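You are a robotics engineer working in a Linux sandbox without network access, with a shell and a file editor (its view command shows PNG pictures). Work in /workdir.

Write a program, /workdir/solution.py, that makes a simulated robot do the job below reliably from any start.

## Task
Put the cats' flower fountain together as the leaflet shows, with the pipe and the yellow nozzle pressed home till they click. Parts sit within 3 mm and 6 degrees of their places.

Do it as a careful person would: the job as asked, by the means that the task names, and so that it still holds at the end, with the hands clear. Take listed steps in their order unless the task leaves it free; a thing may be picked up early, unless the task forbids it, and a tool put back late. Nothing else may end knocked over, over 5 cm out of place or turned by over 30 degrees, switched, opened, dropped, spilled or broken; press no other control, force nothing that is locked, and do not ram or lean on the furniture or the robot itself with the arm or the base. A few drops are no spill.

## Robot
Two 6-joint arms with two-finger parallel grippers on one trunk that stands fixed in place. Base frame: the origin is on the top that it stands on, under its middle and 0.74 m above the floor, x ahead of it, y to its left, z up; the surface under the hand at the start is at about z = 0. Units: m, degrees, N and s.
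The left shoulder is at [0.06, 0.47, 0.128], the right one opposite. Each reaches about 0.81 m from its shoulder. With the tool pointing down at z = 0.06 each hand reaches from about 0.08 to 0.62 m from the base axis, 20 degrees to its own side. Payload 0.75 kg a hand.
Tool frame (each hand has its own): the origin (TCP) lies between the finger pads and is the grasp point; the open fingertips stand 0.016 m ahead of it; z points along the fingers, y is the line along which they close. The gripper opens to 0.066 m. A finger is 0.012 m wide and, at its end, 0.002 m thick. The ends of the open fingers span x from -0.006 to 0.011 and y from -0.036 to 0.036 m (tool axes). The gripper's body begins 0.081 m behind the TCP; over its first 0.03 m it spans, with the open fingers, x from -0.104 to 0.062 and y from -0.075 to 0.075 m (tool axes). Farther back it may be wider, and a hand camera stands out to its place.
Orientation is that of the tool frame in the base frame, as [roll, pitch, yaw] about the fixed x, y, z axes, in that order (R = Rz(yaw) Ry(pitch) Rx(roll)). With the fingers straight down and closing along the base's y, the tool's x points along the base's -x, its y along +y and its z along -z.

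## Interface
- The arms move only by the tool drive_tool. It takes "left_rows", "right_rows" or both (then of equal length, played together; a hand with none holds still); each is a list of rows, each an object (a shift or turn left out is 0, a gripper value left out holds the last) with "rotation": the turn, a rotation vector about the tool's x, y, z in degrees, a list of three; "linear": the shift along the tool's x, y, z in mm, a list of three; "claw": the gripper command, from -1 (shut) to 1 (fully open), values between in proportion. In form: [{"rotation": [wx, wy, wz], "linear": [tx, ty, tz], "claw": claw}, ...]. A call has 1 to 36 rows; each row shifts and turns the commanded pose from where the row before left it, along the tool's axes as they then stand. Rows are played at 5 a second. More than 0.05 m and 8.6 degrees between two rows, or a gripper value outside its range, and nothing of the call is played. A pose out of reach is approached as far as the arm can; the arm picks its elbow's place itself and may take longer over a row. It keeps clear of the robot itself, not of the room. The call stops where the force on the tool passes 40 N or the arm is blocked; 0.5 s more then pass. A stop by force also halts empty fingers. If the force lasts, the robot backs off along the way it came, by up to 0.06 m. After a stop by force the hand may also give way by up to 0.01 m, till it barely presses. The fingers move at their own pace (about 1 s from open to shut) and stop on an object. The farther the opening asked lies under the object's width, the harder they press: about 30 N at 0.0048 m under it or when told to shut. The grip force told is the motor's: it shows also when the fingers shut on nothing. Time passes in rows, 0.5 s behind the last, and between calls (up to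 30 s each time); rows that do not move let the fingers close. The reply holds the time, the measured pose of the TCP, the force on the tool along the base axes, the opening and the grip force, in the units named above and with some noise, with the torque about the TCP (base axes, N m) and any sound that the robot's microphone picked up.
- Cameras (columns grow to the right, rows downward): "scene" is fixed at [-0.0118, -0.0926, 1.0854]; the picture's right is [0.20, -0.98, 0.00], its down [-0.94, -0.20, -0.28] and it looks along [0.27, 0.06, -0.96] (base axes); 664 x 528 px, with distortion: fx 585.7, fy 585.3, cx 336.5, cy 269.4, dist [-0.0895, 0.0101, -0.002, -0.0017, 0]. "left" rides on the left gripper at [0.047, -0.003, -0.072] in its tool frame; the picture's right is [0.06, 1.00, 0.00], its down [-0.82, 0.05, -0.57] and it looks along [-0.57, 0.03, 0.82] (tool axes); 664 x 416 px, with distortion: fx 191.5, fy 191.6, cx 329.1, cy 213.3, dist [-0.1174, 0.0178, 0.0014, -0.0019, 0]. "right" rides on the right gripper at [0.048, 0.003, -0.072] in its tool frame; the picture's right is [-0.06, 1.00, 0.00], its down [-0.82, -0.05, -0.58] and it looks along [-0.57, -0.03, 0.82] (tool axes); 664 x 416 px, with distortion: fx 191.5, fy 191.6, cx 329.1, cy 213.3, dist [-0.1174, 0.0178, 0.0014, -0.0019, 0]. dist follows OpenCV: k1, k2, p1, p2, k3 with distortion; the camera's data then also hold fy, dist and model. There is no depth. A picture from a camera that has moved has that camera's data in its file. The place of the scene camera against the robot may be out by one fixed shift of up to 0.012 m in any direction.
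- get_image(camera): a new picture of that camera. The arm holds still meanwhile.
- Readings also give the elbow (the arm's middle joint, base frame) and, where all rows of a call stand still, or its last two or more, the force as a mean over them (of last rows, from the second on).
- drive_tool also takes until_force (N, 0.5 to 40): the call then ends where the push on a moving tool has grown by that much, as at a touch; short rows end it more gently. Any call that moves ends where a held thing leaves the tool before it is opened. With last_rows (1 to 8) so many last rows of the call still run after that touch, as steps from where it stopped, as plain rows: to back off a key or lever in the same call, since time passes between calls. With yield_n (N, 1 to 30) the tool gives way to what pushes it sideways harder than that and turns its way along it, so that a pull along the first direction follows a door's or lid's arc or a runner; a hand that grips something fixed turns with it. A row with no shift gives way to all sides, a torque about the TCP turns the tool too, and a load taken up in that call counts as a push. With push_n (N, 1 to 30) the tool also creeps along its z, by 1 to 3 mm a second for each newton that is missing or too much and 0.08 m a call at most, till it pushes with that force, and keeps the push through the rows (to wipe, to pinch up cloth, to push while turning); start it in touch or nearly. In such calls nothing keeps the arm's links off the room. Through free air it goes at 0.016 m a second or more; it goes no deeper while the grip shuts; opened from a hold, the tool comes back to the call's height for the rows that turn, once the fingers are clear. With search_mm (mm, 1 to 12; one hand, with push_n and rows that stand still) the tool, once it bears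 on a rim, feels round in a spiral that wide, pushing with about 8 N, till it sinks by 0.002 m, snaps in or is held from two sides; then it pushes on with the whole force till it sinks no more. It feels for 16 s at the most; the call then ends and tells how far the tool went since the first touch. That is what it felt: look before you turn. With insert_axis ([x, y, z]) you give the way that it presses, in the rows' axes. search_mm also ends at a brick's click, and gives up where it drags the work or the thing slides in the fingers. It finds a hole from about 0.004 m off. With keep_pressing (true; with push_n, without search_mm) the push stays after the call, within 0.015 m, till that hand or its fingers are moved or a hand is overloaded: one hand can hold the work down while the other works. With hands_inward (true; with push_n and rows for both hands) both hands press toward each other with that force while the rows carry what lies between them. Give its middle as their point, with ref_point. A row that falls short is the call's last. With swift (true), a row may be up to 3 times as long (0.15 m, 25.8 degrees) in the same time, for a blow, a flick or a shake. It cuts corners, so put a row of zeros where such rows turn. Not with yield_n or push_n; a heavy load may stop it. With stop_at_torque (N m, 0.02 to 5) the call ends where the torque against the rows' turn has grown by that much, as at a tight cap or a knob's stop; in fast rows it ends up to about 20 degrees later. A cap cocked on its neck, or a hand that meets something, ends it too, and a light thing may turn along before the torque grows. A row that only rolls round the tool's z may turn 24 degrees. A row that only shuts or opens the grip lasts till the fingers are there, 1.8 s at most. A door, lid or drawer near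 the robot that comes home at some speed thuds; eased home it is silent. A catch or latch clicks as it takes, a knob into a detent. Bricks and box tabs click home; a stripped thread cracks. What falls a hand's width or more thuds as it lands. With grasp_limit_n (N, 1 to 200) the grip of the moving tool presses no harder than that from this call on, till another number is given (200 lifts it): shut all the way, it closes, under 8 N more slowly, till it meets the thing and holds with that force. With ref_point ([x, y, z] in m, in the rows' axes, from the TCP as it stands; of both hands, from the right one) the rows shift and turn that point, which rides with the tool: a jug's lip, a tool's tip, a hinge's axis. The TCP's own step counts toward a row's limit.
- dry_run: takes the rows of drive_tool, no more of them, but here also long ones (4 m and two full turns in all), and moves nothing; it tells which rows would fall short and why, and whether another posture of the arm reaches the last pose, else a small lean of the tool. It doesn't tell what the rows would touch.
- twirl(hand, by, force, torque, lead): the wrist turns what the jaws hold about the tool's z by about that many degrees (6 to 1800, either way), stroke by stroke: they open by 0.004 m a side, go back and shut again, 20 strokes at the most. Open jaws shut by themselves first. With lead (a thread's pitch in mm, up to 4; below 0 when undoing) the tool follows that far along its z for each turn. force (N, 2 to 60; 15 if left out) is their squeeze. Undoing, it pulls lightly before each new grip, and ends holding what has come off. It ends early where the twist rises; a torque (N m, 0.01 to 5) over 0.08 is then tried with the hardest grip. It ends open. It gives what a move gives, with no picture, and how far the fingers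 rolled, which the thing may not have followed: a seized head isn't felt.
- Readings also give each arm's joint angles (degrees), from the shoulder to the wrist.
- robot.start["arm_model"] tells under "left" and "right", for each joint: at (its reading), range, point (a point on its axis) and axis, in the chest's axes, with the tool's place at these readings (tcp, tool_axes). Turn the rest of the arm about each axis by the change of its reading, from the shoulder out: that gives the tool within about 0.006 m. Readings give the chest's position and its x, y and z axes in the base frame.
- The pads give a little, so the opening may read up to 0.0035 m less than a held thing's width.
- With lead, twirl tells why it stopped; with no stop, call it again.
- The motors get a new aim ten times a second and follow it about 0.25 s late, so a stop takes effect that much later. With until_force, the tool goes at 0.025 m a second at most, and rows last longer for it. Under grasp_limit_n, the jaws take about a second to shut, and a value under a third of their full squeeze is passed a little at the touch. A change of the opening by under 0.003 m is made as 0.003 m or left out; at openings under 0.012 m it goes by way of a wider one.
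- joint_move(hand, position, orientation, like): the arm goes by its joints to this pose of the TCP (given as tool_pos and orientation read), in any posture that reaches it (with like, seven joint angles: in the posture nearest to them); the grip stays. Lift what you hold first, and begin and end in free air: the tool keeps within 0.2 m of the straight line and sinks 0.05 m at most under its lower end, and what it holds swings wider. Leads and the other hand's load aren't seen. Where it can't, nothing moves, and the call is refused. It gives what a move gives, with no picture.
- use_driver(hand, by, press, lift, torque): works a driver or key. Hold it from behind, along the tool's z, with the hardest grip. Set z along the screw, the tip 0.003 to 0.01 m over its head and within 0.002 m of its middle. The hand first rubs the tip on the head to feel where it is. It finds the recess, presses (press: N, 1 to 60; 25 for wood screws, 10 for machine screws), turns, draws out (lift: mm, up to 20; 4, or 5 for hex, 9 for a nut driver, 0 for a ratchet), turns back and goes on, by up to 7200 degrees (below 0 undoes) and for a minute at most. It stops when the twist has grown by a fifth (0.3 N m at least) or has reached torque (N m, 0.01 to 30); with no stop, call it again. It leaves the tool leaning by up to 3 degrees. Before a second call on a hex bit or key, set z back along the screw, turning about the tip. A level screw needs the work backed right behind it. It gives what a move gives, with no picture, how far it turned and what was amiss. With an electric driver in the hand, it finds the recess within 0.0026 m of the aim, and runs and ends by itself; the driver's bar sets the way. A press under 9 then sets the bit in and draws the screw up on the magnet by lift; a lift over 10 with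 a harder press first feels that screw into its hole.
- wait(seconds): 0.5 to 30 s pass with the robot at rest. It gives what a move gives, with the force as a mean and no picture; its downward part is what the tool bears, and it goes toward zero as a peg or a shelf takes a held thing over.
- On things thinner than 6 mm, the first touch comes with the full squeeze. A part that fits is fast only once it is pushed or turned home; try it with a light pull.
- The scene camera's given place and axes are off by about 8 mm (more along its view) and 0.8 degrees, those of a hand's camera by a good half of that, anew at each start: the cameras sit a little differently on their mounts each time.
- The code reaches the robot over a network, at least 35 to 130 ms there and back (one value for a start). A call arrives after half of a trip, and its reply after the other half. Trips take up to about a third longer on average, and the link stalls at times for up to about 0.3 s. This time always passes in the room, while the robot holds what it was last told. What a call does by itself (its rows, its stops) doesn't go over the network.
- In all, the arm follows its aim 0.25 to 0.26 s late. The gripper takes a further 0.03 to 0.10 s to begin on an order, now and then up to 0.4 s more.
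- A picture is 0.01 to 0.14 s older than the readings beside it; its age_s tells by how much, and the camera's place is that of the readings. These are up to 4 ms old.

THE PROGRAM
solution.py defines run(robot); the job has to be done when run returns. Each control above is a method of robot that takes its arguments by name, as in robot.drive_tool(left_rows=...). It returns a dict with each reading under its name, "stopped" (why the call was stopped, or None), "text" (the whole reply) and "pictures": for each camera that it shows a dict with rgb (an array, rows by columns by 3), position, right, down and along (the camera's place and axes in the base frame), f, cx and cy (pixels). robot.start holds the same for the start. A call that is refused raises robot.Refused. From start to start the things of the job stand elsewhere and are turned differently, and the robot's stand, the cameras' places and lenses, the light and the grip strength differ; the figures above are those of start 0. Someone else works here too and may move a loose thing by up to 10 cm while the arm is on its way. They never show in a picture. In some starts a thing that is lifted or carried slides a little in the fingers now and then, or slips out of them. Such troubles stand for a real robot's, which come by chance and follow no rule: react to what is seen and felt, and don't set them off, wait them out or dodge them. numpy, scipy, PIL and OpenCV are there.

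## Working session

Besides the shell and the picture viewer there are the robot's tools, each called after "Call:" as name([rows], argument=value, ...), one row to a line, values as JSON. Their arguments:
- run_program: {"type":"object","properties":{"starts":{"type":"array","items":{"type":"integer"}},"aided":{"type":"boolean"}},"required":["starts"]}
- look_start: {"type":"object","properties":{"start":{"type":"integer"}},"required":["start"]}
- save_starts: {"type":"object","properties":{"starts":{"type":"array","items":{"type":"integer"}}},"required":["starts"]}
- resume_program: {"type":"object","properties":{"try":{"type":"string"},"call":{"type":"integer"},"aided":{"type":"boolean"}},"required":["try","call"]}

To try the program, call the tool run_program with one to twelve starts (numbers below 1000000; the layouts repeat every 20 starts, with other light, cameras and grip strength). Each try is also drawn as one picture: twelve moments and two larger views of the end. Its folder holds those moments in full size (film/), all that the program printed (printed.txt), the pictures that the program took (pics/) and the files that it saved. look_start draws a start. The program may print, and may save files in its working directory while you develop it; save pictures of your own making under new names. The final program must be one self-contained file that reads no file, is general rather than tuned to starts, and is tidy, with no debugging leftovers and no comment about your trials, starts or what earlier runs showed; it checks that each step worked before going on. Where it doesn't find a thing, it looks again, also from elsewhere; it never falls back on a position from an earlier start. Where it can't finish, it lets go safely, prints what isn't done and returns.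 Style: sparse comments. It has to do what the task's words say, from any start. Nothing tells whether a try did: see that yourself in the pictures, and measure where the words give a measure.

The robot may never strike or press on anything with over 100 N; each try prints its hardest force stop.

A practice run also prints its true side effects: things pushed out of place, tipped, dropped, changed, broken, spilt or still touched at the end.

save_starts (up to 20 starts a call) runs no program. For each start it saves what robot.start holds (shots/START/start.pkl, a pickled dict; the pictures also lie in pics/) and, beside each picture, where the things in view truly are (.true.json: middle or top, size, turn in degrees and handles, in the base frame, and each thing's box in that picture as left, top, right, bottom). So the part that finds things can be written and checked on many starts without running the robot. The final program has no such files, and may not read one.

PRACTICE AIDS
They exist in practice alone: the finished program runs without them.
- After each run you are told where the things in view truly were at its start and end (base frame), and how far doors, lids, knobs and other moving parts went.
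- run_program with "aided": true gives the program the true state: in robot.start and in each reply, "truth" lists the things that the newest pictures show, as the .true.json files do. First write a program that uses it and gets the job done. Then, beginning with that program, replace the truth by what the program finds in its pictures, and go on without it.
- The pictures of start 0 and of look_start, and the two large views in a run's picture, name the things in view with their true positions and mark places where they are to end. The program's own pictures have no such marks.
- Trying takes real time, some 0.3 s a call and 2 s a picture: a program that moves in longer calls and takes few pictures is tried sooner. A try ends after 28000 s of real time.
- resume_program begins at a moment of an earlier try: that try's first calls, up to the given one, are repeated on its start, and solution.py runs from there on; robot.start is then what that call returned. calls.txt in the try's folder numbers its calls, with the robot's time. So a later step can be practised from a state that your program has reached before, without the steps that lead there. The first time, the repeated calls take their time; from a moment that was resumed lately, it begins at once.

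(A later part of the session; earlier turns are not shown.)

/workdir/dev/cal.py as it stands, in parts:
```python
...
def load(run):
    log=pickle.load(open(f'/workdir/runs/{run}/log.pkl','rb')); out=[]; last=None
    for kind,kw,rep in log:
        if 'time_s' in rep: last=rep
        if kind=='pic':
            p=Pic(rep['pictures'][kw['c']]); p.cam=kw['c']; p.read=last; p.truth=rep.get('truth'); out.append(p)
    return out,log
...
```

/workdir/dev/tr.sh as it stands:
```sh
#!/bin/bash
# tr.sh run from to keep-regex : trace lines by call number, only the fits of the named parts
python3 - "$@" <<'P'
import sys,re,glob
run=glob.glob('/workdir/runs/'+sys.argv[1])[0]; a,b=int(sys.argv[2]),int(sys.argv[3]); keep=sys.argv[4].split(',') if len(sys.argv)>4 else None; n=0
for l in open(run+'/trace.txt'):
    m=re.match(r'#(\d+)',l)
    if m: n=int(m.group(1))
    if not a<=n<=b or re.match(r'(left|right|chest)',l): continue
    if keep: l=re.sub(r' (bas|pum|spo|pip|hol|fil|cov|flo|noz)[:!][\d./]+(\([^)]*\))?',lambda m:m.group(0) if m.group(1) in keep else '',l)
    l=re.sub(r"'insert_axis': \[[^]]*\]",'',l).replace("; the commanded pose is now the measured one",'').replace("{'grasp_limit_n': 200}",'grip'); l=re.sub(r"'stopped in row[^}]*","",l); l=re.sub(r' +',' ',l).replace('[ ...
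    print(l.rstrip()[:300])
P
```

```bash
cd /workdir; cat dev/mont.py; python3 - <<'P'
import cv2,numpy as np
ims=[cv2.imread(f'/workdir/runs/025_start172/o{n:04d}.jpg')[60:560,250:750] for n in (42,45,47,49,58,68)]
cv2.imwrite('/tmp/a.png',np.vstack([np.hstack(ims[:3]),np.hstack(ims[3:])]))
P
dev/tr.sh 025_start176 76 125 pum,bas | cut -c1-200 | grep -v "^#[0-9]* t.*grip"
```

```text
import sys,cv2,numpy as np,glob
def mont(ims,cols,out='/tmp/a.png'):
    h=max(i.shape[0] for i in ims); w=max(i.shape[1] for i in ims)
    ims=[cv2.copyMakeBorder(i,0,h-i.shape[0],0,w-i.shape[1],cv2.BORDER_CONSTANT) for i in ims]
    while len(ims)%cols: ims.append(np.zeros_like(ims[0]))
    cv2.imwrite(out,np.vstack([np.hstack(ims[i:i+cols]) for i in range(0,len(ims),cols)]))
def crop(im,box,s):
    x0,y0,x1,y1=box
    return cv2.resize(im[y0:y1,x0:x1],None,fx=s,fy=s,interpolation=cv2.INTER_CUBIC)
#76 LEFT bas:0.64/93/1.7(7.6 4.2 -0.5 y0.1 t0/0) pum:0.89/138/1.0(7.0 3.1 -2.8 y0.4 t1/0)
== advance -> False
== advance pump call 76
== fetch pump call 76
== plan pump [338.7 -32.3 6.0]/-170 call 76
#77 t151.0 l 21 [272.5 429.1 240.3] F [-4.2 -2.3 -4.7] w48.0
#78 t155.8 r 21 [137.8 2.6 148.8] F [-1.4 -10.7 -2.3] w66.0
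#80 RIGHT bas:0.75/131/1.4(7.7 4.1 -0.5 y0.1 t0/0) pum:0.77/134/0.9(6.9 2.8 -2.5 y0.4 t0/0)
#81 t159.9 r 9 [147.1 -3.3 69.3] F [-0.4 1.0 2.5] w48.0
#82 RIGHT pum:0.85/130/1.4(6.8 2.9 -2.4 y0.4 t0/0)
#83 t161.7 r 5 [146.3 -2.5 39.9] F [0.1 0.7 3.2] w48.0
#84 RIGHT pum:0.81/129/1.4(6.8 2.9 -2.3 y0.4 t0/0)
#85 t163.4 r 5 [145.9 -1.6 27.2] F [-0.2 1.0 2.5] w48.0
#86 RIGHT pum:0.73/126/1.9(6.7 2.8 -2.0 y0.4 t0/0)
#87 RIGHT pum:0.73/125/1.3(6.7 2.8 -1.9 y0.4 t0/0)
#89 t168.6 r 8 [144.7 -1.0 48.9] F [0.8 0.5 -6.0] w33.0
#90 RIGHT pum:0.70/104/0.8(6.7 2.8 -1.5 y0.3 t0/0)
#91 t171.2 r 8 [143.4 -0.1 148.3] F [0.0 1.2 -4.9] w33.0
== plan pump [338.8 -32.3 6.0]/-170 call 91
== put pump right call 91
#92 t175.6 r 19 [336.1 -37.3 155.1] F [-7.3 -11.7 -4.3] w33.0
#93 RIGHT bas:0.82/212/2.4(8.0 4.1 -0.5 y0.1 t0/0) pum:0.83/103/3.9(9.3 4.7 -0.5 y0.7 t1/1)
#94 t180.0 r 15 [333.0 -38.4 57.3] F [-2.2 -3.6 0.9] w33.0
#95 RIGHT bas:0.77/74/1.6(8.0 4.1 -0.5 y0.1 t0/0) pum:0.66/100/4.8*0.42(11.7 3.0 3.4 y-0.7 t19/0)
#96 t182.7 r 8 [337.9 -33.8 52.0] F [-5.1 -4.9 0.1] w33.0
#97 RIGHT bas!0.51/43/1.7(8.0 4.1 -0.5 y0.1 t0/0) pum!0.44/104/3.0(12.1 2.7 1.4 y-1.8 t1/19)
== align pump right 11.5 call 97
#98 t185.9 r 8 [330.4 -34.2 51.4] F [4.9 6.9 11.1] w33.0
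 miss [-4.7 1.8 4.0]
#99 t188.1 r 8 [331.4 -33.7 51.3] F [-0.5 1.9 11.2] w33.0
 miss [-3.9 2.3 3.9]
#100 t190.2 r 8 [333.5 -33.9 51.3] F [-2.9 -1.5 12.5] w33.0
 miss [-1.7 2.1 3.9]
#101 t192.4 r 8 [333.6 -34.0 51.2] F [2.7 6.5 14.2] w33.0
 miss [-1.6 2.2 3.8]
#102 t194.6 r 8 [335.3 -36.0 51.0] F [2.4 3.6 14.1] w33.0
 miss [0.1 0.0 3.6]
== insert pump right [right] 0 call 102
#103 t196.2 r 5 [335.4 -35.9 51.0] F [-3.0 -4.8 11.5] w33.0
#104 RIGHT bas:0.68/37/1.2(8.0 4.1 -0.5 y0.1 t0/0) pum:0.47/103/2.4(12.2 3.3 1.8 y-0.7 t1/19)
== insert -> False
#105 t197.9 r 3 [338.6 -36.9 50.7] F [6.3 7.9 1.0] w33.0
#106 RIGHT bas:0.65/37/1.4(8.0 4.1 -0.5 y0.1 t0/0) pum:0.54/105/1.8(11.8 3.5 1.5 y-0.7 t2/18)
== align pump right 11.5 call 106
#107 t201.2 r 8 [337.5 -38.9 43.1] F [0.8 2.6 8.3] w33.0
 miss [2.4 -2.6 -4.8]
#108 t203.3 r 8 [337.0 -39.1 43.5] F [-0.7 0.2 5.7] w33.0
 miss [1.7 -2.7 -4.4]
#109 t205.5 r 8 [332.9 -33.5 51.2] F [3.6 6.2 12.2] w33.0
 miss [-2.5 3.2 3.3]
#110 t207.7 r 8 [335.0 -36.1 51.1] F [4.3 6.3 12.6] w33.0
 miss [-0.3 0.5 3.2]
== insert pump right [right] 1 call 110
#111 t209.3 r 5 [335.1 -36.0 51.1] F [0.9 1.5 12.1] w33.0
#112 t214.8 r 5 feel [334.8 -39.3 44.0] F [2.8 4.1 1.7] w33.0 stopped in row 5 (right hand): it sank and bears again, or is held from two sides
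#113 RIGHT bas!0.57/14/2.0(8.0 4.1 -0.5 y0.1 t0/0) pum:0.50/92/1.2(11.7 3.7 1.3 y0.1 t0/17)
== insert -> False
#114 t216.8 r 5 [335.5 -39.3 45.3] F [0.2 3.8 -6.2] w33.0
#115 RIGHT bas!0.57/14/2.4(8.0 5.1 -0.5 y0.1 t0/0) pum:0.56/107/1.1(12.4 3.9 1.4 y0.3 t0/16)
== align pump right 11.5 call 115
#116 t219.6 r 8 [337.4 -38.7 45.9] F [-5.3 -3.3 1.7] w33.0
 miss [1.3 -2.4 -2.0]
#117 t221.8 r 8 [338.9 -37.9 48.4] F [1.0 1.4 2.5] w33.0
 miss [2.7 -1.3 0.5]
#118 t223.9 r 8 [332.9 -34.5 51.2] F [3.2 5.9 8.5] w33.0
 miss [-3.8 2.2 3.3]
#119 t226.1 r 8 [339.3 -38.6 47.5] F [0.3 -0.7 3.0] w33.0
 miss [2.9 -2.2 -0.4]
#120 t228.3 r 8 [339.4 -38.3 43.8] F [1.8 4.6 1.3] w33.0
 miss [3.0 -1.8 -4.1]
== insert pump right [right] 2 call 120
#121 t230.1 r 6 [339.3 -38.5 42.7] F [2.7 1.9 6.5] w33.0
#122 t232.1 r 7 [339.4 -38.6 42.8] F [7.5 5.5 10.3] w33.0
#123 RIGHT bas!0.52/14/1.6(8.0 5.1 -0.5 y0.1 t0/0) pum:0.52/105/0.6(12.3 4.0 1.2 y-0.2 t1/16)
== insert -> False
#124 t234.1 r 5 [339.4 -38.0 48.2] F [-1.2 -0.2 -4.2] w33.0
#125 RIGHT bas!0.61/23/1.6(8.0 5.1 -0.5 y0.1 t0/0) pum!0.49/102/2.7(11.5 4.1 1.4 y-0.2 t0/16)
== align pump right 11.5 call 125
```

View /tmp/a.png

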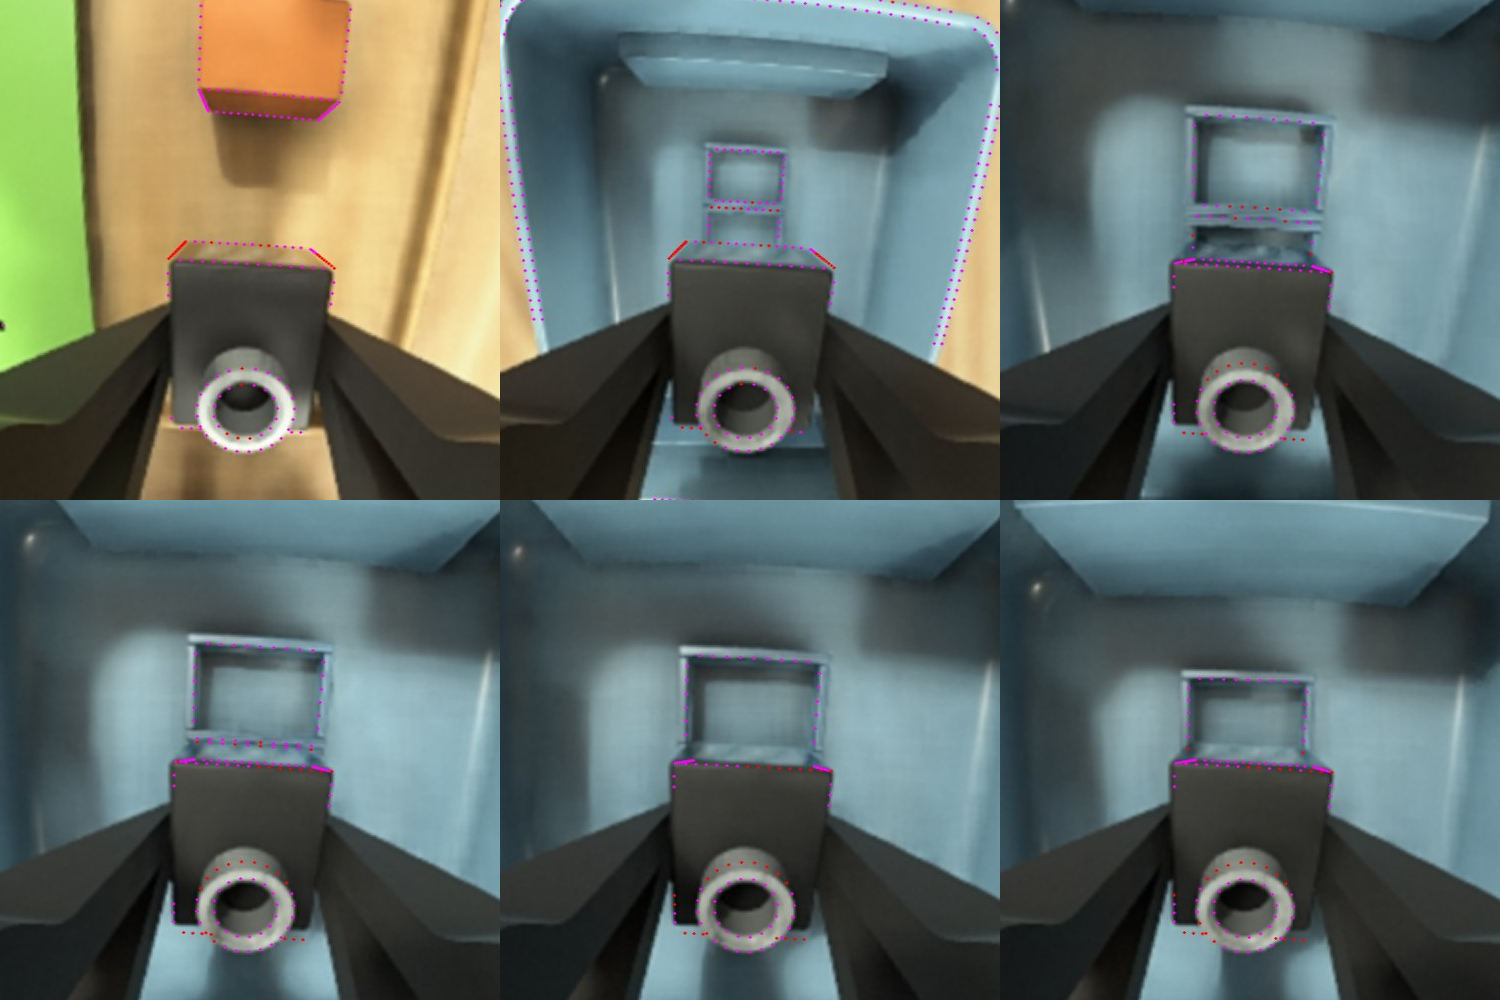

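```bash
cd /workdir; python3 - <<'P'
import cv2,numpy as np
ims=[cv2.imread(f'/workdir/runs/025_start176/o{n:04d}.jpg')[110:560,250:750] for n in (90,93,95)]
cv2.imwrite('/tmp/a.png',np.hstack(ims))
P
dev/tr.sh 025_start175 338 420 cov,bas,pip | cut -c1-230 | grep -v "^#[0-9]* t.*grip\|miss"
```

```text
#338 t548.9 l 3 [392.6 215.9 32.3] F [5.8 -6.8 -3.0] w52.0
#339 LEFT cov:0.97/156/1.4(3.6 -3.6 -0.2 y-0.4 t0/0)
#341 t552.5 l 8 [391.4 215.8 54.1] F [-0.2 0.1 -7.1] w37.3
#342 LEFT cov:0.97/137/1.2(3.5 -4.2 0.2 y-0.3 t0/0)
#343 t555.2 l 9 [389.8 215.0 175.9] F [-0.8 -0.7 -6.8] w37.3
== plan cover [370.6 -104.8 79.0]/3 call 343
== put cover left call 343
#344 t561.2 r 16 [274.3 -207.3 272.2] F [0.6 0.1 2.8] w40.9
#345 RIGHT bas:0.71/299/1.6(0.7 -4.8 -0.5 y-0.4 t0/0) pip:0.49/60/0.3(0.9 -5.2 0.3 y0.0 t0/0)
#346 t566.6 l 20 [372.9 -94.0 177.7] F [-8.5 14.5 -5.2] w37.3
#347 LEFT cov:0.95/137/0.2(0.7 -4.2 -0.0 y-0.5 t1/1)
#348 RIGHT bas:0.88/156/1.4(0.7 -4.8 -0.5 y-0.4 t0/0) cov:0.77/136/1.5
#349 t568.2 l 3 [374.2 -93.6 171.2] F [8.6 -15.2 1.7] w37.3
#350 LEFT cov:0.95/138/0.3(0.7 -4.1 0.0 y-0.1 t1/1)
#351 RIGHT bas:0.90/150/1.1(0.7 -4.8 -0.5 y-0.4 t0/0) cov:0.79/145/0.8
#352 t569.8 l 3 [371.3 -94.8 161.3] F [6.0 -11.3 -1.5] w37.3
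#353 LEFT cov:0.92/137/0.2(0.6 -3.5 0.2 y-0.6 t0/0)
#354 RIGHT bas:0.90/144/0.7(0.7 -4.8 -0.5 y-0.4 t0/0) cov:0.90/150/0.9
== align cover left 56.5 call 354
#355 t572.3 l 8 [375.0 -91.7 158.9] F [4.7 -6.5 2.0] w37.3
#356 t574.5 l 8 [371.9 -93.3 165.8] F [-2.8 5.9 -1.6] w37.3
#357 t576.6 l 8 [372.2 -94.0 164.3] F [2.7 -5.2 2.6] w37.3
== insert cover left [left,right] 0 call 357
#358 t578.2 l 5 [371.9 -94.4 163.8] F [1.8 -1.7 1.8] w37.3
#359 t580.2 l 7 [369.4 -96.2 161.0] F [1.3 -2.7 3.3] w37.3
#360 t582.1 l 7 [370.1 -95.4 159.5] F [-0.1 1.4 1.9] w37.3
#361 t584.3 l 8 [371.2 -95.1 155.0] F [1.1 -5.2 3.0] w37.3
#362 t586.7 l 9 [372.4 -95.1 150.8] F [0.6 -2.2 2.6] w37.3
#363 t589.3 l 10 [371.7 -94.5 144.3] F [1.0 -3.7 2.2] w37.3
#364 t591.8 l 10 [372.5 -94.8 139.5] F [1.1 -1.6 2.9] w37.3
#365 t594.4 l 10 [372.5 -94.8 133.5] F [1.1 -0.9 3.1] w37.3
#366 t597.2 l 11 [372.1 -95.0 126.0] F [-2.2 3.4 0.8] w37.3
#367 t599.1 l 7 [372.4 -95.5 126.0] F [0.4 -2.5 2.9] w37.3
#368 LEFT pip:0.63/27/1.2(0.9 -3.2 0.3 y0.0 t0/1) cov:0.92/119/0.4(1.8 -3.6 -0.2 y-0.5 t1/0)
#369 RIGHT bas:0.88/94/1.3(0.7 -4.8 -0.5 y-0.4 t0/0) cov:0.86/145/2.3
#370 t601.7 l 7 [373.2 -94.7 123.3] F [-0.9 2.4 1.7] w37.3
#371 t604.1 l 9 [372.6 -95.0 118.8] F [0.1 -0.7 1.4] w37.3
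#372 t606.3 l 8 [372.6 -95.0 115.7] F [-0.3 -0.5 2.0] w37.3
#373 t608.5 l 8 [373.6 -94.6 113.6] F [0.9 -0.4 5.9] w37.3
#374 t610.8 l 9 [373.2 -95.8 113.4] F [2.1 -2.6 4.3] w37.3
#375 LEFT pip!0.22/37/1.7(0.9 -3.2 0.3 y0.0 t0/1) cov:0.93/117/0.9(1.0 -4.8 -0.2 y-0.6 t1/1)
#376 RIGHT bas:0.83/40/0.4(0.6 -4.8 -0.5 y-0.4 t0/0) pip!0.50/26/1.7(0.9 -3.2 0.3 y0.0 t0/1) cov:0.91/143/0.7
== insert -> False
#377 t615.8 l 20 [372.6 -98.5 164.2] F [0.2 -1.1 -6.1] w37.3
#378 LEFT cov:0.93/137/0.1(0.7 -4.2 0.3 y-0.2 t1/1)
#379 RIGHT bas:0.87/142/0.6(0.6 -4.8 -0.5 y-0.4 t0/0) cov:0.90/143/1.2
== align cover left 56.5 call 379
#380 t618.4 l 8 [371.9 -96.1 163.6] F [0.6 -0.4 0.7] w37.3
#381 t620.6 l 8 [372.7 -94.5 162.2] F [3.4 -5.3 1.9] w37.3
#382 t622.7 l 8 [370.7 -95.8 163.5] F [2.2 -4.3 1.7] w37.3
#383 t624.9 l 8 [372.3 -94.9 163.2] F [1.6 -3.1 2.1] w37.3
== insert cover left [left,right] 1 call 383
#384 t626.5 l 5 [368.3 -95.5 159.2] F [8.7 -13.7 -0.5] w37.3
#385 t628.2 l 6 [369.7 -94.7 157.0] F [-1.1 1.6 0.6] w37.3
#386 t629.8 l 5 [370.8 -95.2 155.9] F [-0.9 0.0 0.6] w37.3
#387 t632.0 l 8 [370.9 -94.6 151.9] F [-0.1 -1.9 2.6] w37.3
#388 t634.4 l 9 [371.4 -94.4 145.9] F [1.6 -2.7 2.2] w37.3
#389 t636.8 l 9 [371.9 -94.3 141.6] F [1.4 -1.4 3.5] w37.3
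#390 t639.4 l 10 [372.1 -94.3 135.8] F [1.1 -1.4 3.0] w37.3
#391 t642.1 l 11 [372.9 -94.9 129.1] F [1.9 -1.7 1.8] w37.3
#392 t644.5 l 9 [373.1 -94.1 125.2] F [1.6 -1.9 2.5] w37.3
#393 LEFT pip:0.69/27/0.5(0.9 -4.2 0.3 y0.0 t0/0) cov:0.94/115/0.5(1.3 -4.7 0.2 y-0.3 t0/0)
#394 RIGHT bas:0.91/128/1.1(0.6 -4.8 -0.5 y-0.4 t0/0) cov:0.86/142/1.5
#395 t647.1 l 7 [372.3 -93.8 123.3] F [0.8 -2.9 2.6] w37.3
#396 t649.7 l 10 [373.1 -94.0 118.2] F [-1.5 3.0 0.5] w37.3
#397 t651.8 l 8 [372.8 -94.4 115.6] F [0.7 -2.3 3.1] w37.3
#398 t654.2 l 9 [373.1 -95.6 113.5] F [1.7 -3.1 3.4] w37.3
#399 t656.8 l 10 [373.6 -96.2 111.9] F [-0.7 2.5 2.4] w37.3
#400 LEFT bas:0.95/21/1.6(0.6 -4.8 -0.5 y-0.4 t0/0) pip!0.16/36/1.3(0.8 -2.2 -0.7 y0.0 t0/2) cov:0.93/117/1.7(1.4 -4.5 0.2 y-0.5 t2/2)
#401 RIGHT bas:0.84/41/0.5(0.6 -4.8 -0.5 y-0.4 t0/0) pip!0.21/24/1.3(0.8 -2.2 -0.7 y0.0 t0/2) cov:0.90/144/1.2
== insert -> False
#402 t662.0 l 20 [372.1 -97.9 163.8] F [-0.1 -0.2 -6.5] w37.3
#403 LEFT cov:0.95/138/0.2(0.5 -4.2 0.0 y-0.8 t2/2)
#404 RIGHT bas:0.89/142/0.7(0.6 -4.8 -0.5 y-0.4 t0/0) cov:0.85/144/1.1
== align cover left 56.5 call 404
#405 t664.6 l 8 [372.4 -94.5 166.5] F [1.0 -2.9 3.0] w37.3
#406 t666.8 l 8 [372.9 -94.8 164.7] F [0.4 -1.4 2.4] w37.3
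== insert cover left [left,right] 2 call 406
#407 t668.4 l 5 [372.9 -95.7 164.5] F [1.0 -1.6 3.3] w37.3
#408 t670.4 l 7 [373.0 -95.1 159.5] F [0.6 0.1 1.0] w37.3
#409 t671.9 l 5 [373.3 -95.5 156.9] F [1.2 -3.4 3.3] w37.3
#410 t673.7 l 6 [373.5 -94.8 153.8] F [1.5 -2.6 3.3] w37.3
#411 t675.6 l 7 [373.8 -95.3 147.4] F [1.6 -3.1 2.6] w37.3
#412 t677.6 l 7 [373.4 -94.8 141.4] F [6.3 -10.8 0.6] w37.3
#413 t679.6 l 7 [374.0 -94.3 135.9] F [0.9 -2.7 3.4] w37.3
#414 t681.6 l 7 [373.9 -94.5 129.1] F [2.1 -2.9 3.1] w37.3
#415 t683.5 l 7 [373.9 -94.5 126.0] F [0.0 0.9 1.6] w37.3
#416 t685.5 l 7 [375.0 -94.0 120.0] F [-0.7 3.0 0.8] w37.3
#417 LEFT pip!0.50/31/1.9(-0.1 -4.2 0.3 y0.0 t0/0) cov:0.93/118/0.4(1.0 -4.4 -0.1 y-0.2 t0/0)
#418 RIGHT bas:0.87/83/0.8(0.6 -4.8 -0.5 y-0.4 t0/0) cov:0.90/143/0.9
#419 t688.1 l 7 [374.5 -93.9 114.9] F [0.3 -2.3 2.1] w37.3
#420 t689.9 l 6 [374.5 -94.1 113.0] F [2.4 -2.9 6.4] w37.3
```

View /tmp/a.png

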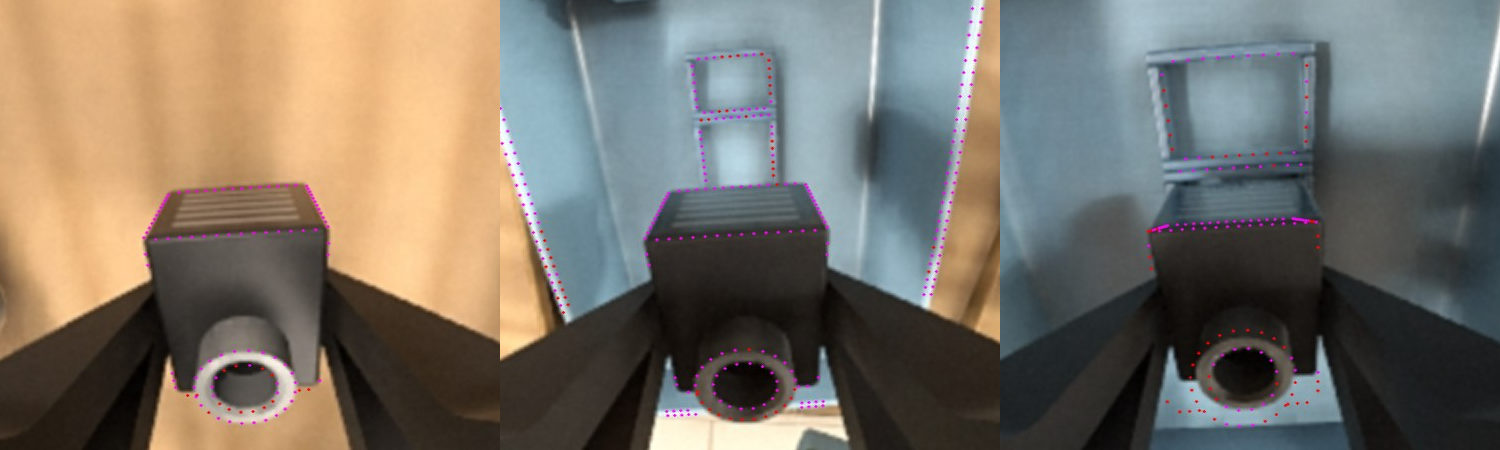

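```bash
cd /workdir; cat > dev/tz.py <<'P'
# tz.py run from to name : true poses at pictures
import sys,pickle,glob,numpy as np
run=glob.glob('/workdir/runs/'+sys.argv[1])[0]; L=pickle.load(open(run+'/log.pkl','rb')); last=None
for n in range(int(sys.argv[2]),int(sys.argv[3])):
    k,kw,r=L[n-1]
    if k=='get_image':
        s=' '.join('%s%s y%s t%s'%(t['name'].split()[-1][:3],(np.array(t['centre'])*1000).round().astype(int),t['yaw'],t['tilt']) for t in r.get('truth',[]) if any(w in t['name'] for w in sys.argv[4].split(',')))
        if s and s!=last: print(n,s)
        last=s or last
P
python3 dev/tz.py 025_start175 365 570 cover,basin,pipe | awk '{print}' | grep -v " 14[0-9]\]\| 15[0-9]\]" | cut -c1-150 | head -40; dev/tr.sh 025_start175 420 570 cov | grep -B4 "insert ->" | cut -c1-120 | grep -v RIGHT
```

```text
368 bas[ 370 -100   43] y3.0 t0 cov[ 369 -103  112] y-177.0 t0 pip[ 370 -102   85] y140.0 t1
369 bas[ 370 -100   43] y3.0 t0 cov[ 369 -103  112] y-177.0 t0 pip[ 370 -101   85] y140.0 t1
375 bas[ 370 -100   43] y3.0 t0 cov[ 370 -103   99] y-177.0 t1 pip[ 370 -102   85] y140.0 t1
393 bas[ 370 -100   43] y3.0 t0 cov[ 370 -101  111] y-177.0 t0 pip[ 370 -101   85] y140.0 t0
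400 bas[ 370 -100   43] y3.0 t0 cov[ 370 -104   98] y-177.0 t2 pip[ 370 -103   86] y140.0 t2
417 bas[ 370 -100   43] y3.0 t0 cov[ 372 -101  106] y-177.0 t0 pip[ 371 -101   85] y140.0 t0
422 bas[ 370 -100   43] y3.0 t0 cov[ 371 -102   99] y-177.0 t0 pip[ 371 -101   85] y140.0 t0
440 bas[ 370 -100   43] y3.0 t0 cov[ 368 -101  106] y-177.0 t0 pip[ 370 -101   85] y140.0 t0
447 bas[ 370 -100   43] y3.0 t0 cov[ 370 -103   97] y-177.0 t3 pip[ 370 -102   85] y140.0 t1
466 bas[ 370 -100   43] y3.0 t0 cov[ 369 -101  108] y-177.0 t0 pip[ 370 -100   85] y140.0 t0
467 bas[ 370 -100   43] y3.0 t0 cov[ 369 -101  107] y-177.0 t0 pip[ 370 -100   85] y140.0 t0
472 bas[ 370 -100   43] y3.0 t0 cov[ 369 -103  100] y-179.0 t1 pip[ 370 -102   85] y140.0 t1
488 bas[ 370 -100   43] y3.0 t0 cov[ 369 -102  105] y-177.0 t0 pip[ 370 -101   85] y140.0 t0
494 bas[ 370 -100   43] y3.0 t0 cov[ 370 -104   97] y-177.0 t3 pip[ 370 -103   86] y140.0 t2
508 bas[ 370 -100   43] y3.0 t0 cov[ 149 -119   14] y121.0 t0
514 bas[ 370 -100   43] y3.0 t0 cov[ 149 -119   14] y121.0 t0 pip[ 370 -101   85] y140.0 t0
516 bas[ 370 -100   43] y3.0 t0 cov[ 149 -119   14] y121.0 t0
526 bas[ 370 -100   43] y3.0 t0 cov[ 149 -118   38] y121.0 t0
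529 bas[ 370 -100   43] y3.0 t0 cov[ 148 -116  167] y121.0 t0 pip[ 370 -101   85] y140.0 t0
531 bas[ 370 -100   43] y3.0 t0 cov[ 369 -100  169] y4.0 t1 pip[ 370 -101   85] y140.0 t0
532 bas[ 370 -100   43] y3.0 t0 cov[ 369 -100  169] y4.0 t1
534 bas[ 370 -100   43] y3.0 t0 cov[ 370 -101  161] y3.0 t0
535 bas[ 370 -100   43] y3.0 t0 cov[ 370 -101  160] y3.0 t0
553 bas[ 370 -100   43] y3.0 t0 cov[ 369 -102  106] y3.0 t0 pip[ 370 -101   85] y140.0 t0
560 bas[ 370 -100   43] y3.0 t0 cov[ 370 -100   93] y3.0 t0 pip[ 370 -101   85] y140.0 t0
#420 t689.9 l 6 [374.5 -94.1 113.0] F [2.4 -2.9 6.4] w37.3
#421 t691.6 l 6 [374.5 -94.1 113.0] F [1.3 -4.0 9.2] w37.3
#422 LEFT cov:0.93/117/0.2(1.5 -3.9 0.1 y-0.6 t0/0)
== insert -> False
--
#445 t732.0 l 8 [373.4 -94.7 111.2] F [2.5 -1.5 5.5] w37.4
#446 t734.6 l 10 [373.3 -95.4 110.7] F [2.5 -1.5 6.1] w37.4
#447 LEFT cov:0.97/112/0.6*0.96(1.0 -4.3 -0.4 y-0.9 t3/3)
== insert -> False
--
#470 t774.9 l 8 [372.4 -95.2 115.7] F [-4.5 7.5 2.3] w37.3
#471 t777.5 l 10 [372.5 -95.7 115.4] F [0.5 -2.1 6.9] w37.3
#472 LEFT cov:0.93/120/1.1*0.54(1.6 -3.8 -0.3 y-0.6 t1/1)
== insert -> False
--
#492 t810.2 l 8 [373.6 -97.3 112.2] F [3.0 -5.9 6.5] w37.4
#493 t812.4 l 8 [373.6 -97.3 112.2] F [0.3 0.9 6.6] w37.4
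#494 LEFT cov:0.94/116/0.6*0.95(1.7 -4.5 -0.2 y-0.6 t3/3)
== insert -> False
--
#558 t927.3 r 5 [370.5 -93.5 110.3] F [0.6 -0.2 2.9] w36.3
#559 t929.0 r 6 [370.3 -93.4 109.8] F [5.4 6.6 9.9] w36.3
#561 LEFT cov:0.94/149/1.3
== insert -> True
```

```bash
cd /workdir; dev/tr.sh 025_start180 366 470 cov,pip | grep -B6 "insert ->" | cut -c1-160;  python3 dev/tz.py 025_start180 380 470 cover,basin | grep -v " 14[0-9]\]\| 15[0-9]\]" | grep cov | cut -c1-150 | head -20
```

```text
#392 RIGHT cov:0.92/159/2.4
#393 t652.1 l 7 [378.4 -44.3 115.4] F [-4.5 7.5 -0.9] w36.2
#394 t654.5 l 9 [378.0 -44.1 110.5] F [1.0 -1.7 2.3] w36.2
#395 t656.7 l 8 [378.6 -45.1 110.3] F [-4.6 7.1 -0.7] w36.2
#396 LEFT pip:0.79/34/2.0(2.6 -13.8 0.1 y0.0 t0/0) cov:0.98/65/0.4(2.0 -13.8 0.3 y-0.6 t1/1)
#397 RIGHT cov:0.94/161/1.8
== insert -> False
--
#414 t687.2 l 9 [378.2 -43.5 110.3] F [0.8 -1.4 1.6] w36.2
#415 t689.4 l 8 [378.7 -45.5 109.5] F [-5.8 7.4 -0.9] w36.2
#416 t691.7 l 9 [378.7 -45.6 105.7] F [0.8 -0.6 5.2] w36.2
#417 t694.1 l 9 [378.6 -45.4 105.5] F [-2.2 2.7 7.3] w36.2
#418 LEFT pip:0.79/38/2.5(2.6 -12.8 0.1 y0.0 t0/0) cov:0.98/65/3.7(1.9 -13.0 0.5 y-1.4 t2/2)
#419 RIGHT pip:0.73/19/1.7(2.7 -12.8 0.1 y0.0 t0/0) cov:0.93/160/1.3
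== insert -> False
--
#438 RIGHT cov:0.92/160/1.6
#439 t728.9 l 7 [380.0 -44.9 108.0] F [-0.4 -0.6 4.0] w36.2
#440 t730.7 l 6 [379.6 -44.9 105.8] F [-0.2 -4.2 4.3] w36.2
#441 t732.5 l 6 [379.6 -44.9 105.5] F [2.0 -5.9 8.0] w36.2
#442 LEFT pip:0.82/38/0.6(1.7 -12.8 0.1 y0.0 t0/0) cov:0.96/66/0.4*0.96(2.3 -13.6 0.3 y-0.5 t2/2)
#443 RIGHT cov:0.93/162/0.8
== insert -> False
--
#462 t764.5 l 5 [378.0 -44.5 105.3] F [0.3 -1.9 1.9] w36.2
#463 t766.1 l 5 [378.6 -45.0 102.6] F [-1.3 3.5 1.4] w36.2
#464 t767.7 l 5 [378.9 -45.2 102.3] F [0.4 1.9 3.3] w36.2
#465 t769.6 l 7 [378.9 -45.3 102.3] F [-3.7 8.4 0.8] w36.2
#466 LEFT pip:0.81/40/0.9(2.7 -12.8 0.1 y0.0 t0/0) cov:0.97/66/1.6(2.7 -12.5 0.1 y-0.5 t0/0)
#467 RIGHT cov:0.94/160/1.8
== insert -> True
391 bas[378 -45  43] y136.0 t0 cov[378 -44 107] y-43.0 t0
396 bas[378 -45  43] y136.0 t0 cov[379 -45 101] y-44.0 t1
411 bas[378 -45  43] y136.0 t0 cov[378 -44 110] y-43.0 t0
418 bas[378 -45  43] y136.0 t0 cov[379 -46  96] y-43.0 t2
437 bas[378 -45  43] y136.0 t0 cov[380 -44 104] y-44.0 t0
442 bas[378 -45  43] y136.0 t0 cov[379 -45  96] y-44.0 t2
443 bas[378 -45  43] y136.0 t0 cov[379 -46  96] y-44.0 t2
459 bas[378 -45  43] y136.0 t0 cov[378 -45 105] y-44.0 t0
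466 bas[378 -45  43] y136.0 t0 cov[378 -46  93] y-44.0 t0
```

```bash
cd /workdir; dev/tr.sh 025_start172 107 235 pum | cut -c1-220 | grep -v "^#[0-9]* t\|miss\|== plan"; ls dev/x_*; cat dev/x_adrift.py
```

```text
#107 LEFT pum:0.71/108/0.4(7.1 0.1 -0.7 y1.0 t1/9)
== TROUBLE in put the pump does not go in
== TROUBLE in advance the pump does not go in
== advance pump call 107
== set_down pump left [150.0 40.0 0.0]/-60 call 107
#111 LEFT pum:0.78/108/3.1*0.56(6.2 -1.2 -3.0 y-0.3 t12/11)
== release left None call 113
#117 LEFT pum:0.79/131/0.9(6.5 -0.6 -2.9 y0.6 t1/0)
#119 LEFT pum:0.82/136/2.6(6.6 -0.6 -2.8 y0.6 t0/0)
== advance -> False
== advance pump call 119
== fetch pump call 119
#124 RIGHT pum:0.77/134/1.1(6.7 -1.1 -2.7 y0.5 t0/0)
#126 RIGHT pum:0.80/130/1.7(6.6 -1.1 -2.5 y0.6 t0/0)
#128 RIGHT pum:0.73/130/1.3(6.6 -1.0 -2.5 y0.6 t0/0)
#130 RIGHT pum:0.74/128/1.1(6.6 -1.0 -2.4 y0.6 t0/0)
#131 RIGHT pum:0.74/128/1.0(6.6 -1.0 -2.4 y0.6 t0/0)
#134 RIGHT pum:0.65/102/0.9(5.8 -1.4 -1.5 y0.5 t0/0)
== TROUBLE in fetch the pump has slipped out of the fingers
== TROUBLE in advance the pump has slipped out of the fingers
== advance pump call 136
== recover pump call 136
#138 SCENE
 guess scene 0.78[130 39 40] u[1.0 -0.3 -0.1] 0.72[132 39 22] u[1.0 -0.0 -0.1] 0.72[139 47 26] u[-1.0 -0.0 0.1] TRUE ([0.125, 0.042, 0.017], 90)
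== confirm pump call 138
#140 LEFT
 guess left 0.78[133 40 16] u[0.0 1.0 -0.1] 0.78[132 40 13] u[-0.0 1.0 -0.1] 0.78[140 48 14] u[0.0 -1.0 0.0] TRUE ([0.125, 0.042, 0.017], 90)
#142 LEFT
#144 LEFT
 judge 0.38 [140 48 36] u[0.9 -0.2 0.3]
 judge 0.42 [131 40 16] u[1.0 0.2 -0.0]
 judge 0.37 [138 49 17] u[-1.0 0.2 0.0]
 judge 0.31 [140 47 29] u[1.0 0.2 0.1]
 judge 0.44 [136 35 29] u[-0.1 -1.0 -0.1]
 judge 0.34 [137 35 18] u[-0.1 -1.0 -0.1]
 judge 0.38 [135 39 20] u[0.1 0.3 -0.9]
 judge 0.50 [128 41 46] u[-0.1 -0.0 -1.0]
 judge 0.39 [126 41 63] u[-0.1 -0.0 -1.0]
 judge 0.39 [133 37 48] u[-0.1 -1.0 -0.1]
 judge 0.21 [122 48 117] u[-1.0 -0.2 -0.2]
 judge 0.24 [139 74 49] u[-0.8 -0.2 -0.6]
 judge 0.65 [132 39 15] u[0.0 1.0 -0.1]
 judge 0.66 [132 39 15] u[0.0 1.0 -0.1]
 judge 0.75 [131 38 15] u[0.0 1.0 0.0]
 judge 0.76 [131 38 15] u[0.0 1.0 0.0]
 judge 0.60 [138 47 15] u[0.0 -1.0 0.0]
 judge 0.76 [131 38 15] u[-0.0 -1.0 0.0]
 judge 0.60 [138 47 15] u[-0.0 1.0 0.0]
 judge 0.37 [141 47 21] u[-1.0 -0.2 0.1]
 judge 0.36 [140 47 24] u[-1.0 -0.2 0.1]
 judge 0.39 [138 49 17] u[1.0 -0.2 0.0]
 judge 0.45 [133 39 20] u[1.0 -0.2 -0.1]
 judge 0.37 [135 39 20] u[0.1 0.3 -0.9]
 judge 0.34 [136 40 31] u[-1.0 0.2 0.1]
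 judge 0.33 [134 39 24] u[-0.1 -0.3 -1.0]
 judge 0.25 [133 39 25] u[0.1 0.3 0.9]
#145 LEFT pum:0.83/84/0.7(6.1 -4.7 -3.2 y179.2 t90/90)
== confirm -> True
== fetch pump call 145
#149 RIGHT pum:0.49/132/1.6(6.1 -3.5 -1.3 y179.9 t90/90)
#151 RIGHT pum:0.54/130/1.2(6.1 -3.4 -1.4 y180.0 t90/90)
#153 RIGHT pum:0.56/129/1.6(6.1 -3.4 -1.4 y-179.9 t89/90)
#155 RIGHT pum:0.58/128/1.0(6.1 -3.4 -1.3 y-179.8 t89/90)
#157 RIGHT pum:0.59/122/0.8(6.1 -3.4 -1.3 y-179.7 t89/90)
#160 RIGHT pum:0.50/84/1.0(6.1 -3.4 -0.8 y-179.6 t88/90)
== set_down pump right [160.2 -217.8 17.0]/30 call 161
#163 RIGHT pum:0.53/84/1.9(8.3 -3.2 -0.3 y179.6 t90/91)
== release right None call 165
#169 RIGHT pum:0.57/130/0.8(7.9 -4.2 -0.9 y-179.5 t89/90)
#171 RIGHT pum:0.59/131/0.5(7.9 -4.4 -1.0 y-179.3 t89/90)
== advance -> False
== advance pump call 171
== fetch pump call 171
#175 RIGHT pum:0.59/131/0.8(8.0 -4.5 -1.0 y-179.1 t90/90)
#177 RIGHT pum:0.89/91/1.5(7.9 -4.4 -1.1 y-179.2 t90/90)
#179 RIGHT pum:0.54/128/1.2(7.8 -4.4 -1.1 y-179.3 t90/90)
#181 RIGHT pum:0.51/114/0.6(7.8 -4.4 -1.0 y-179.3 t90/90)
#183 RIGHT pum:0.74/75/0.6(7.8 -4.4 -1.0 y-179.2 t90/90)
#186 RIGHT pum:0.85/54/1.4*0.50(8.3 -4.6 -2.8 y-179.2 t92/90)
== set_down pump right [180.0 -200.0 0.0]/-120 call 187
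#189 RIGHT pum:0.55/52/2.3(11.1 -5.3 -1.0 y-179.0 t1/2)
== release right None call 191
#195 RIGHT pum!0.43/130/1.4(10.1 -5.2 -0.9 y-179.0 t0/0)
#197 RIGHT pum!0.40/73/2.8(10.2 -5.2 -0.9 y-179.0 t0/0)
== advance -> False
== advance pump call 197
== fetch pump call 197
#200 RIGHT pum:0.53/134/3.4(7.6 -3.3 -0.6 y-179.0 t0/0)
#202 RIGHT pum:0.60/131/1.7(7.8 -2.9 -1.7 y-179.1 t0/0)
#204 RIGHT pum:0.59/129/1.9(7.9 -2.6 -1.9 y-179.1 t0/0)
#206 RIGHT pum:0.58/128/1.5(7.9 -2.6 -2.2 y-179.2 t0/0)
#208 RIGHT pum:0.58/129/1.5(7.9 -2.5 -2.2 y-179.2 t0/0)
#211 RIGHT pum:0.50/104/1.1(8.1 -2.6 -1.8 y-179.6 t0/1)
== put pump right call 212
#214 RIGHT pum:0.63/105/0.7(7.4 -1.2 -1.0 y-179.8 t1/1)
#216 RIGHT pum:0.60/104/0.5(8.0 -1.4 -2.4 y179.8 t0/0)
#218 RIGHT pum:0.55/104/0.4(7.7 -0.8 -2.9 y-179.8 t0/0)
== align pump right 11.5 call 218
== insert pump right [right] 0 call 220
#227 RIGHT pum:0.51/83/0.6(7.7 -1.0 -2.7 y-179.5 t0/0)
== insert -> True
== release right basin call 227
#231 RIGHT pum:0.61/108/0.9(7.6 -2.0 -3.0 y-179.4 t1/0)
#233 RIGHT pum:0.49/111/1.4(7.7 -2.2 -2.9 y-179.5 t1/0)
== seated pump [pic,pic] call 233
== seated -> True
== advance -> True
== advance sponge call 233
== fetch sponge call 233
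dev/x_adrift.py
dev/x_cheat.py
dev/x_drop.py
dev/x_dry.py
dev/x_fric.py
dev/x_press.py
_fetch1=Job.fetch
def fetch1(s,part):
    _fetch1(s,part)
    if s.steps.index(part)==D.when and not D.did:
        D.did=True; a=D.rng.uniform(0,6.28); r=D.rng.uniform(30,100); y=D.rng.uniform(-15,15)
        s.basin.T=shift(r*np.cos(a),r*np.sin(a))@s.basin.T@turn(Z,y); say('== INJECT ADRIFT',part.name,r,y); print('ADRIFT',part.name,round(r),round(y))
Job.fetch=fetch1
_run0=_run
def _run(r):
    D.when=D.rng.integers(0,9); D.did=False
    _run0(r)
```

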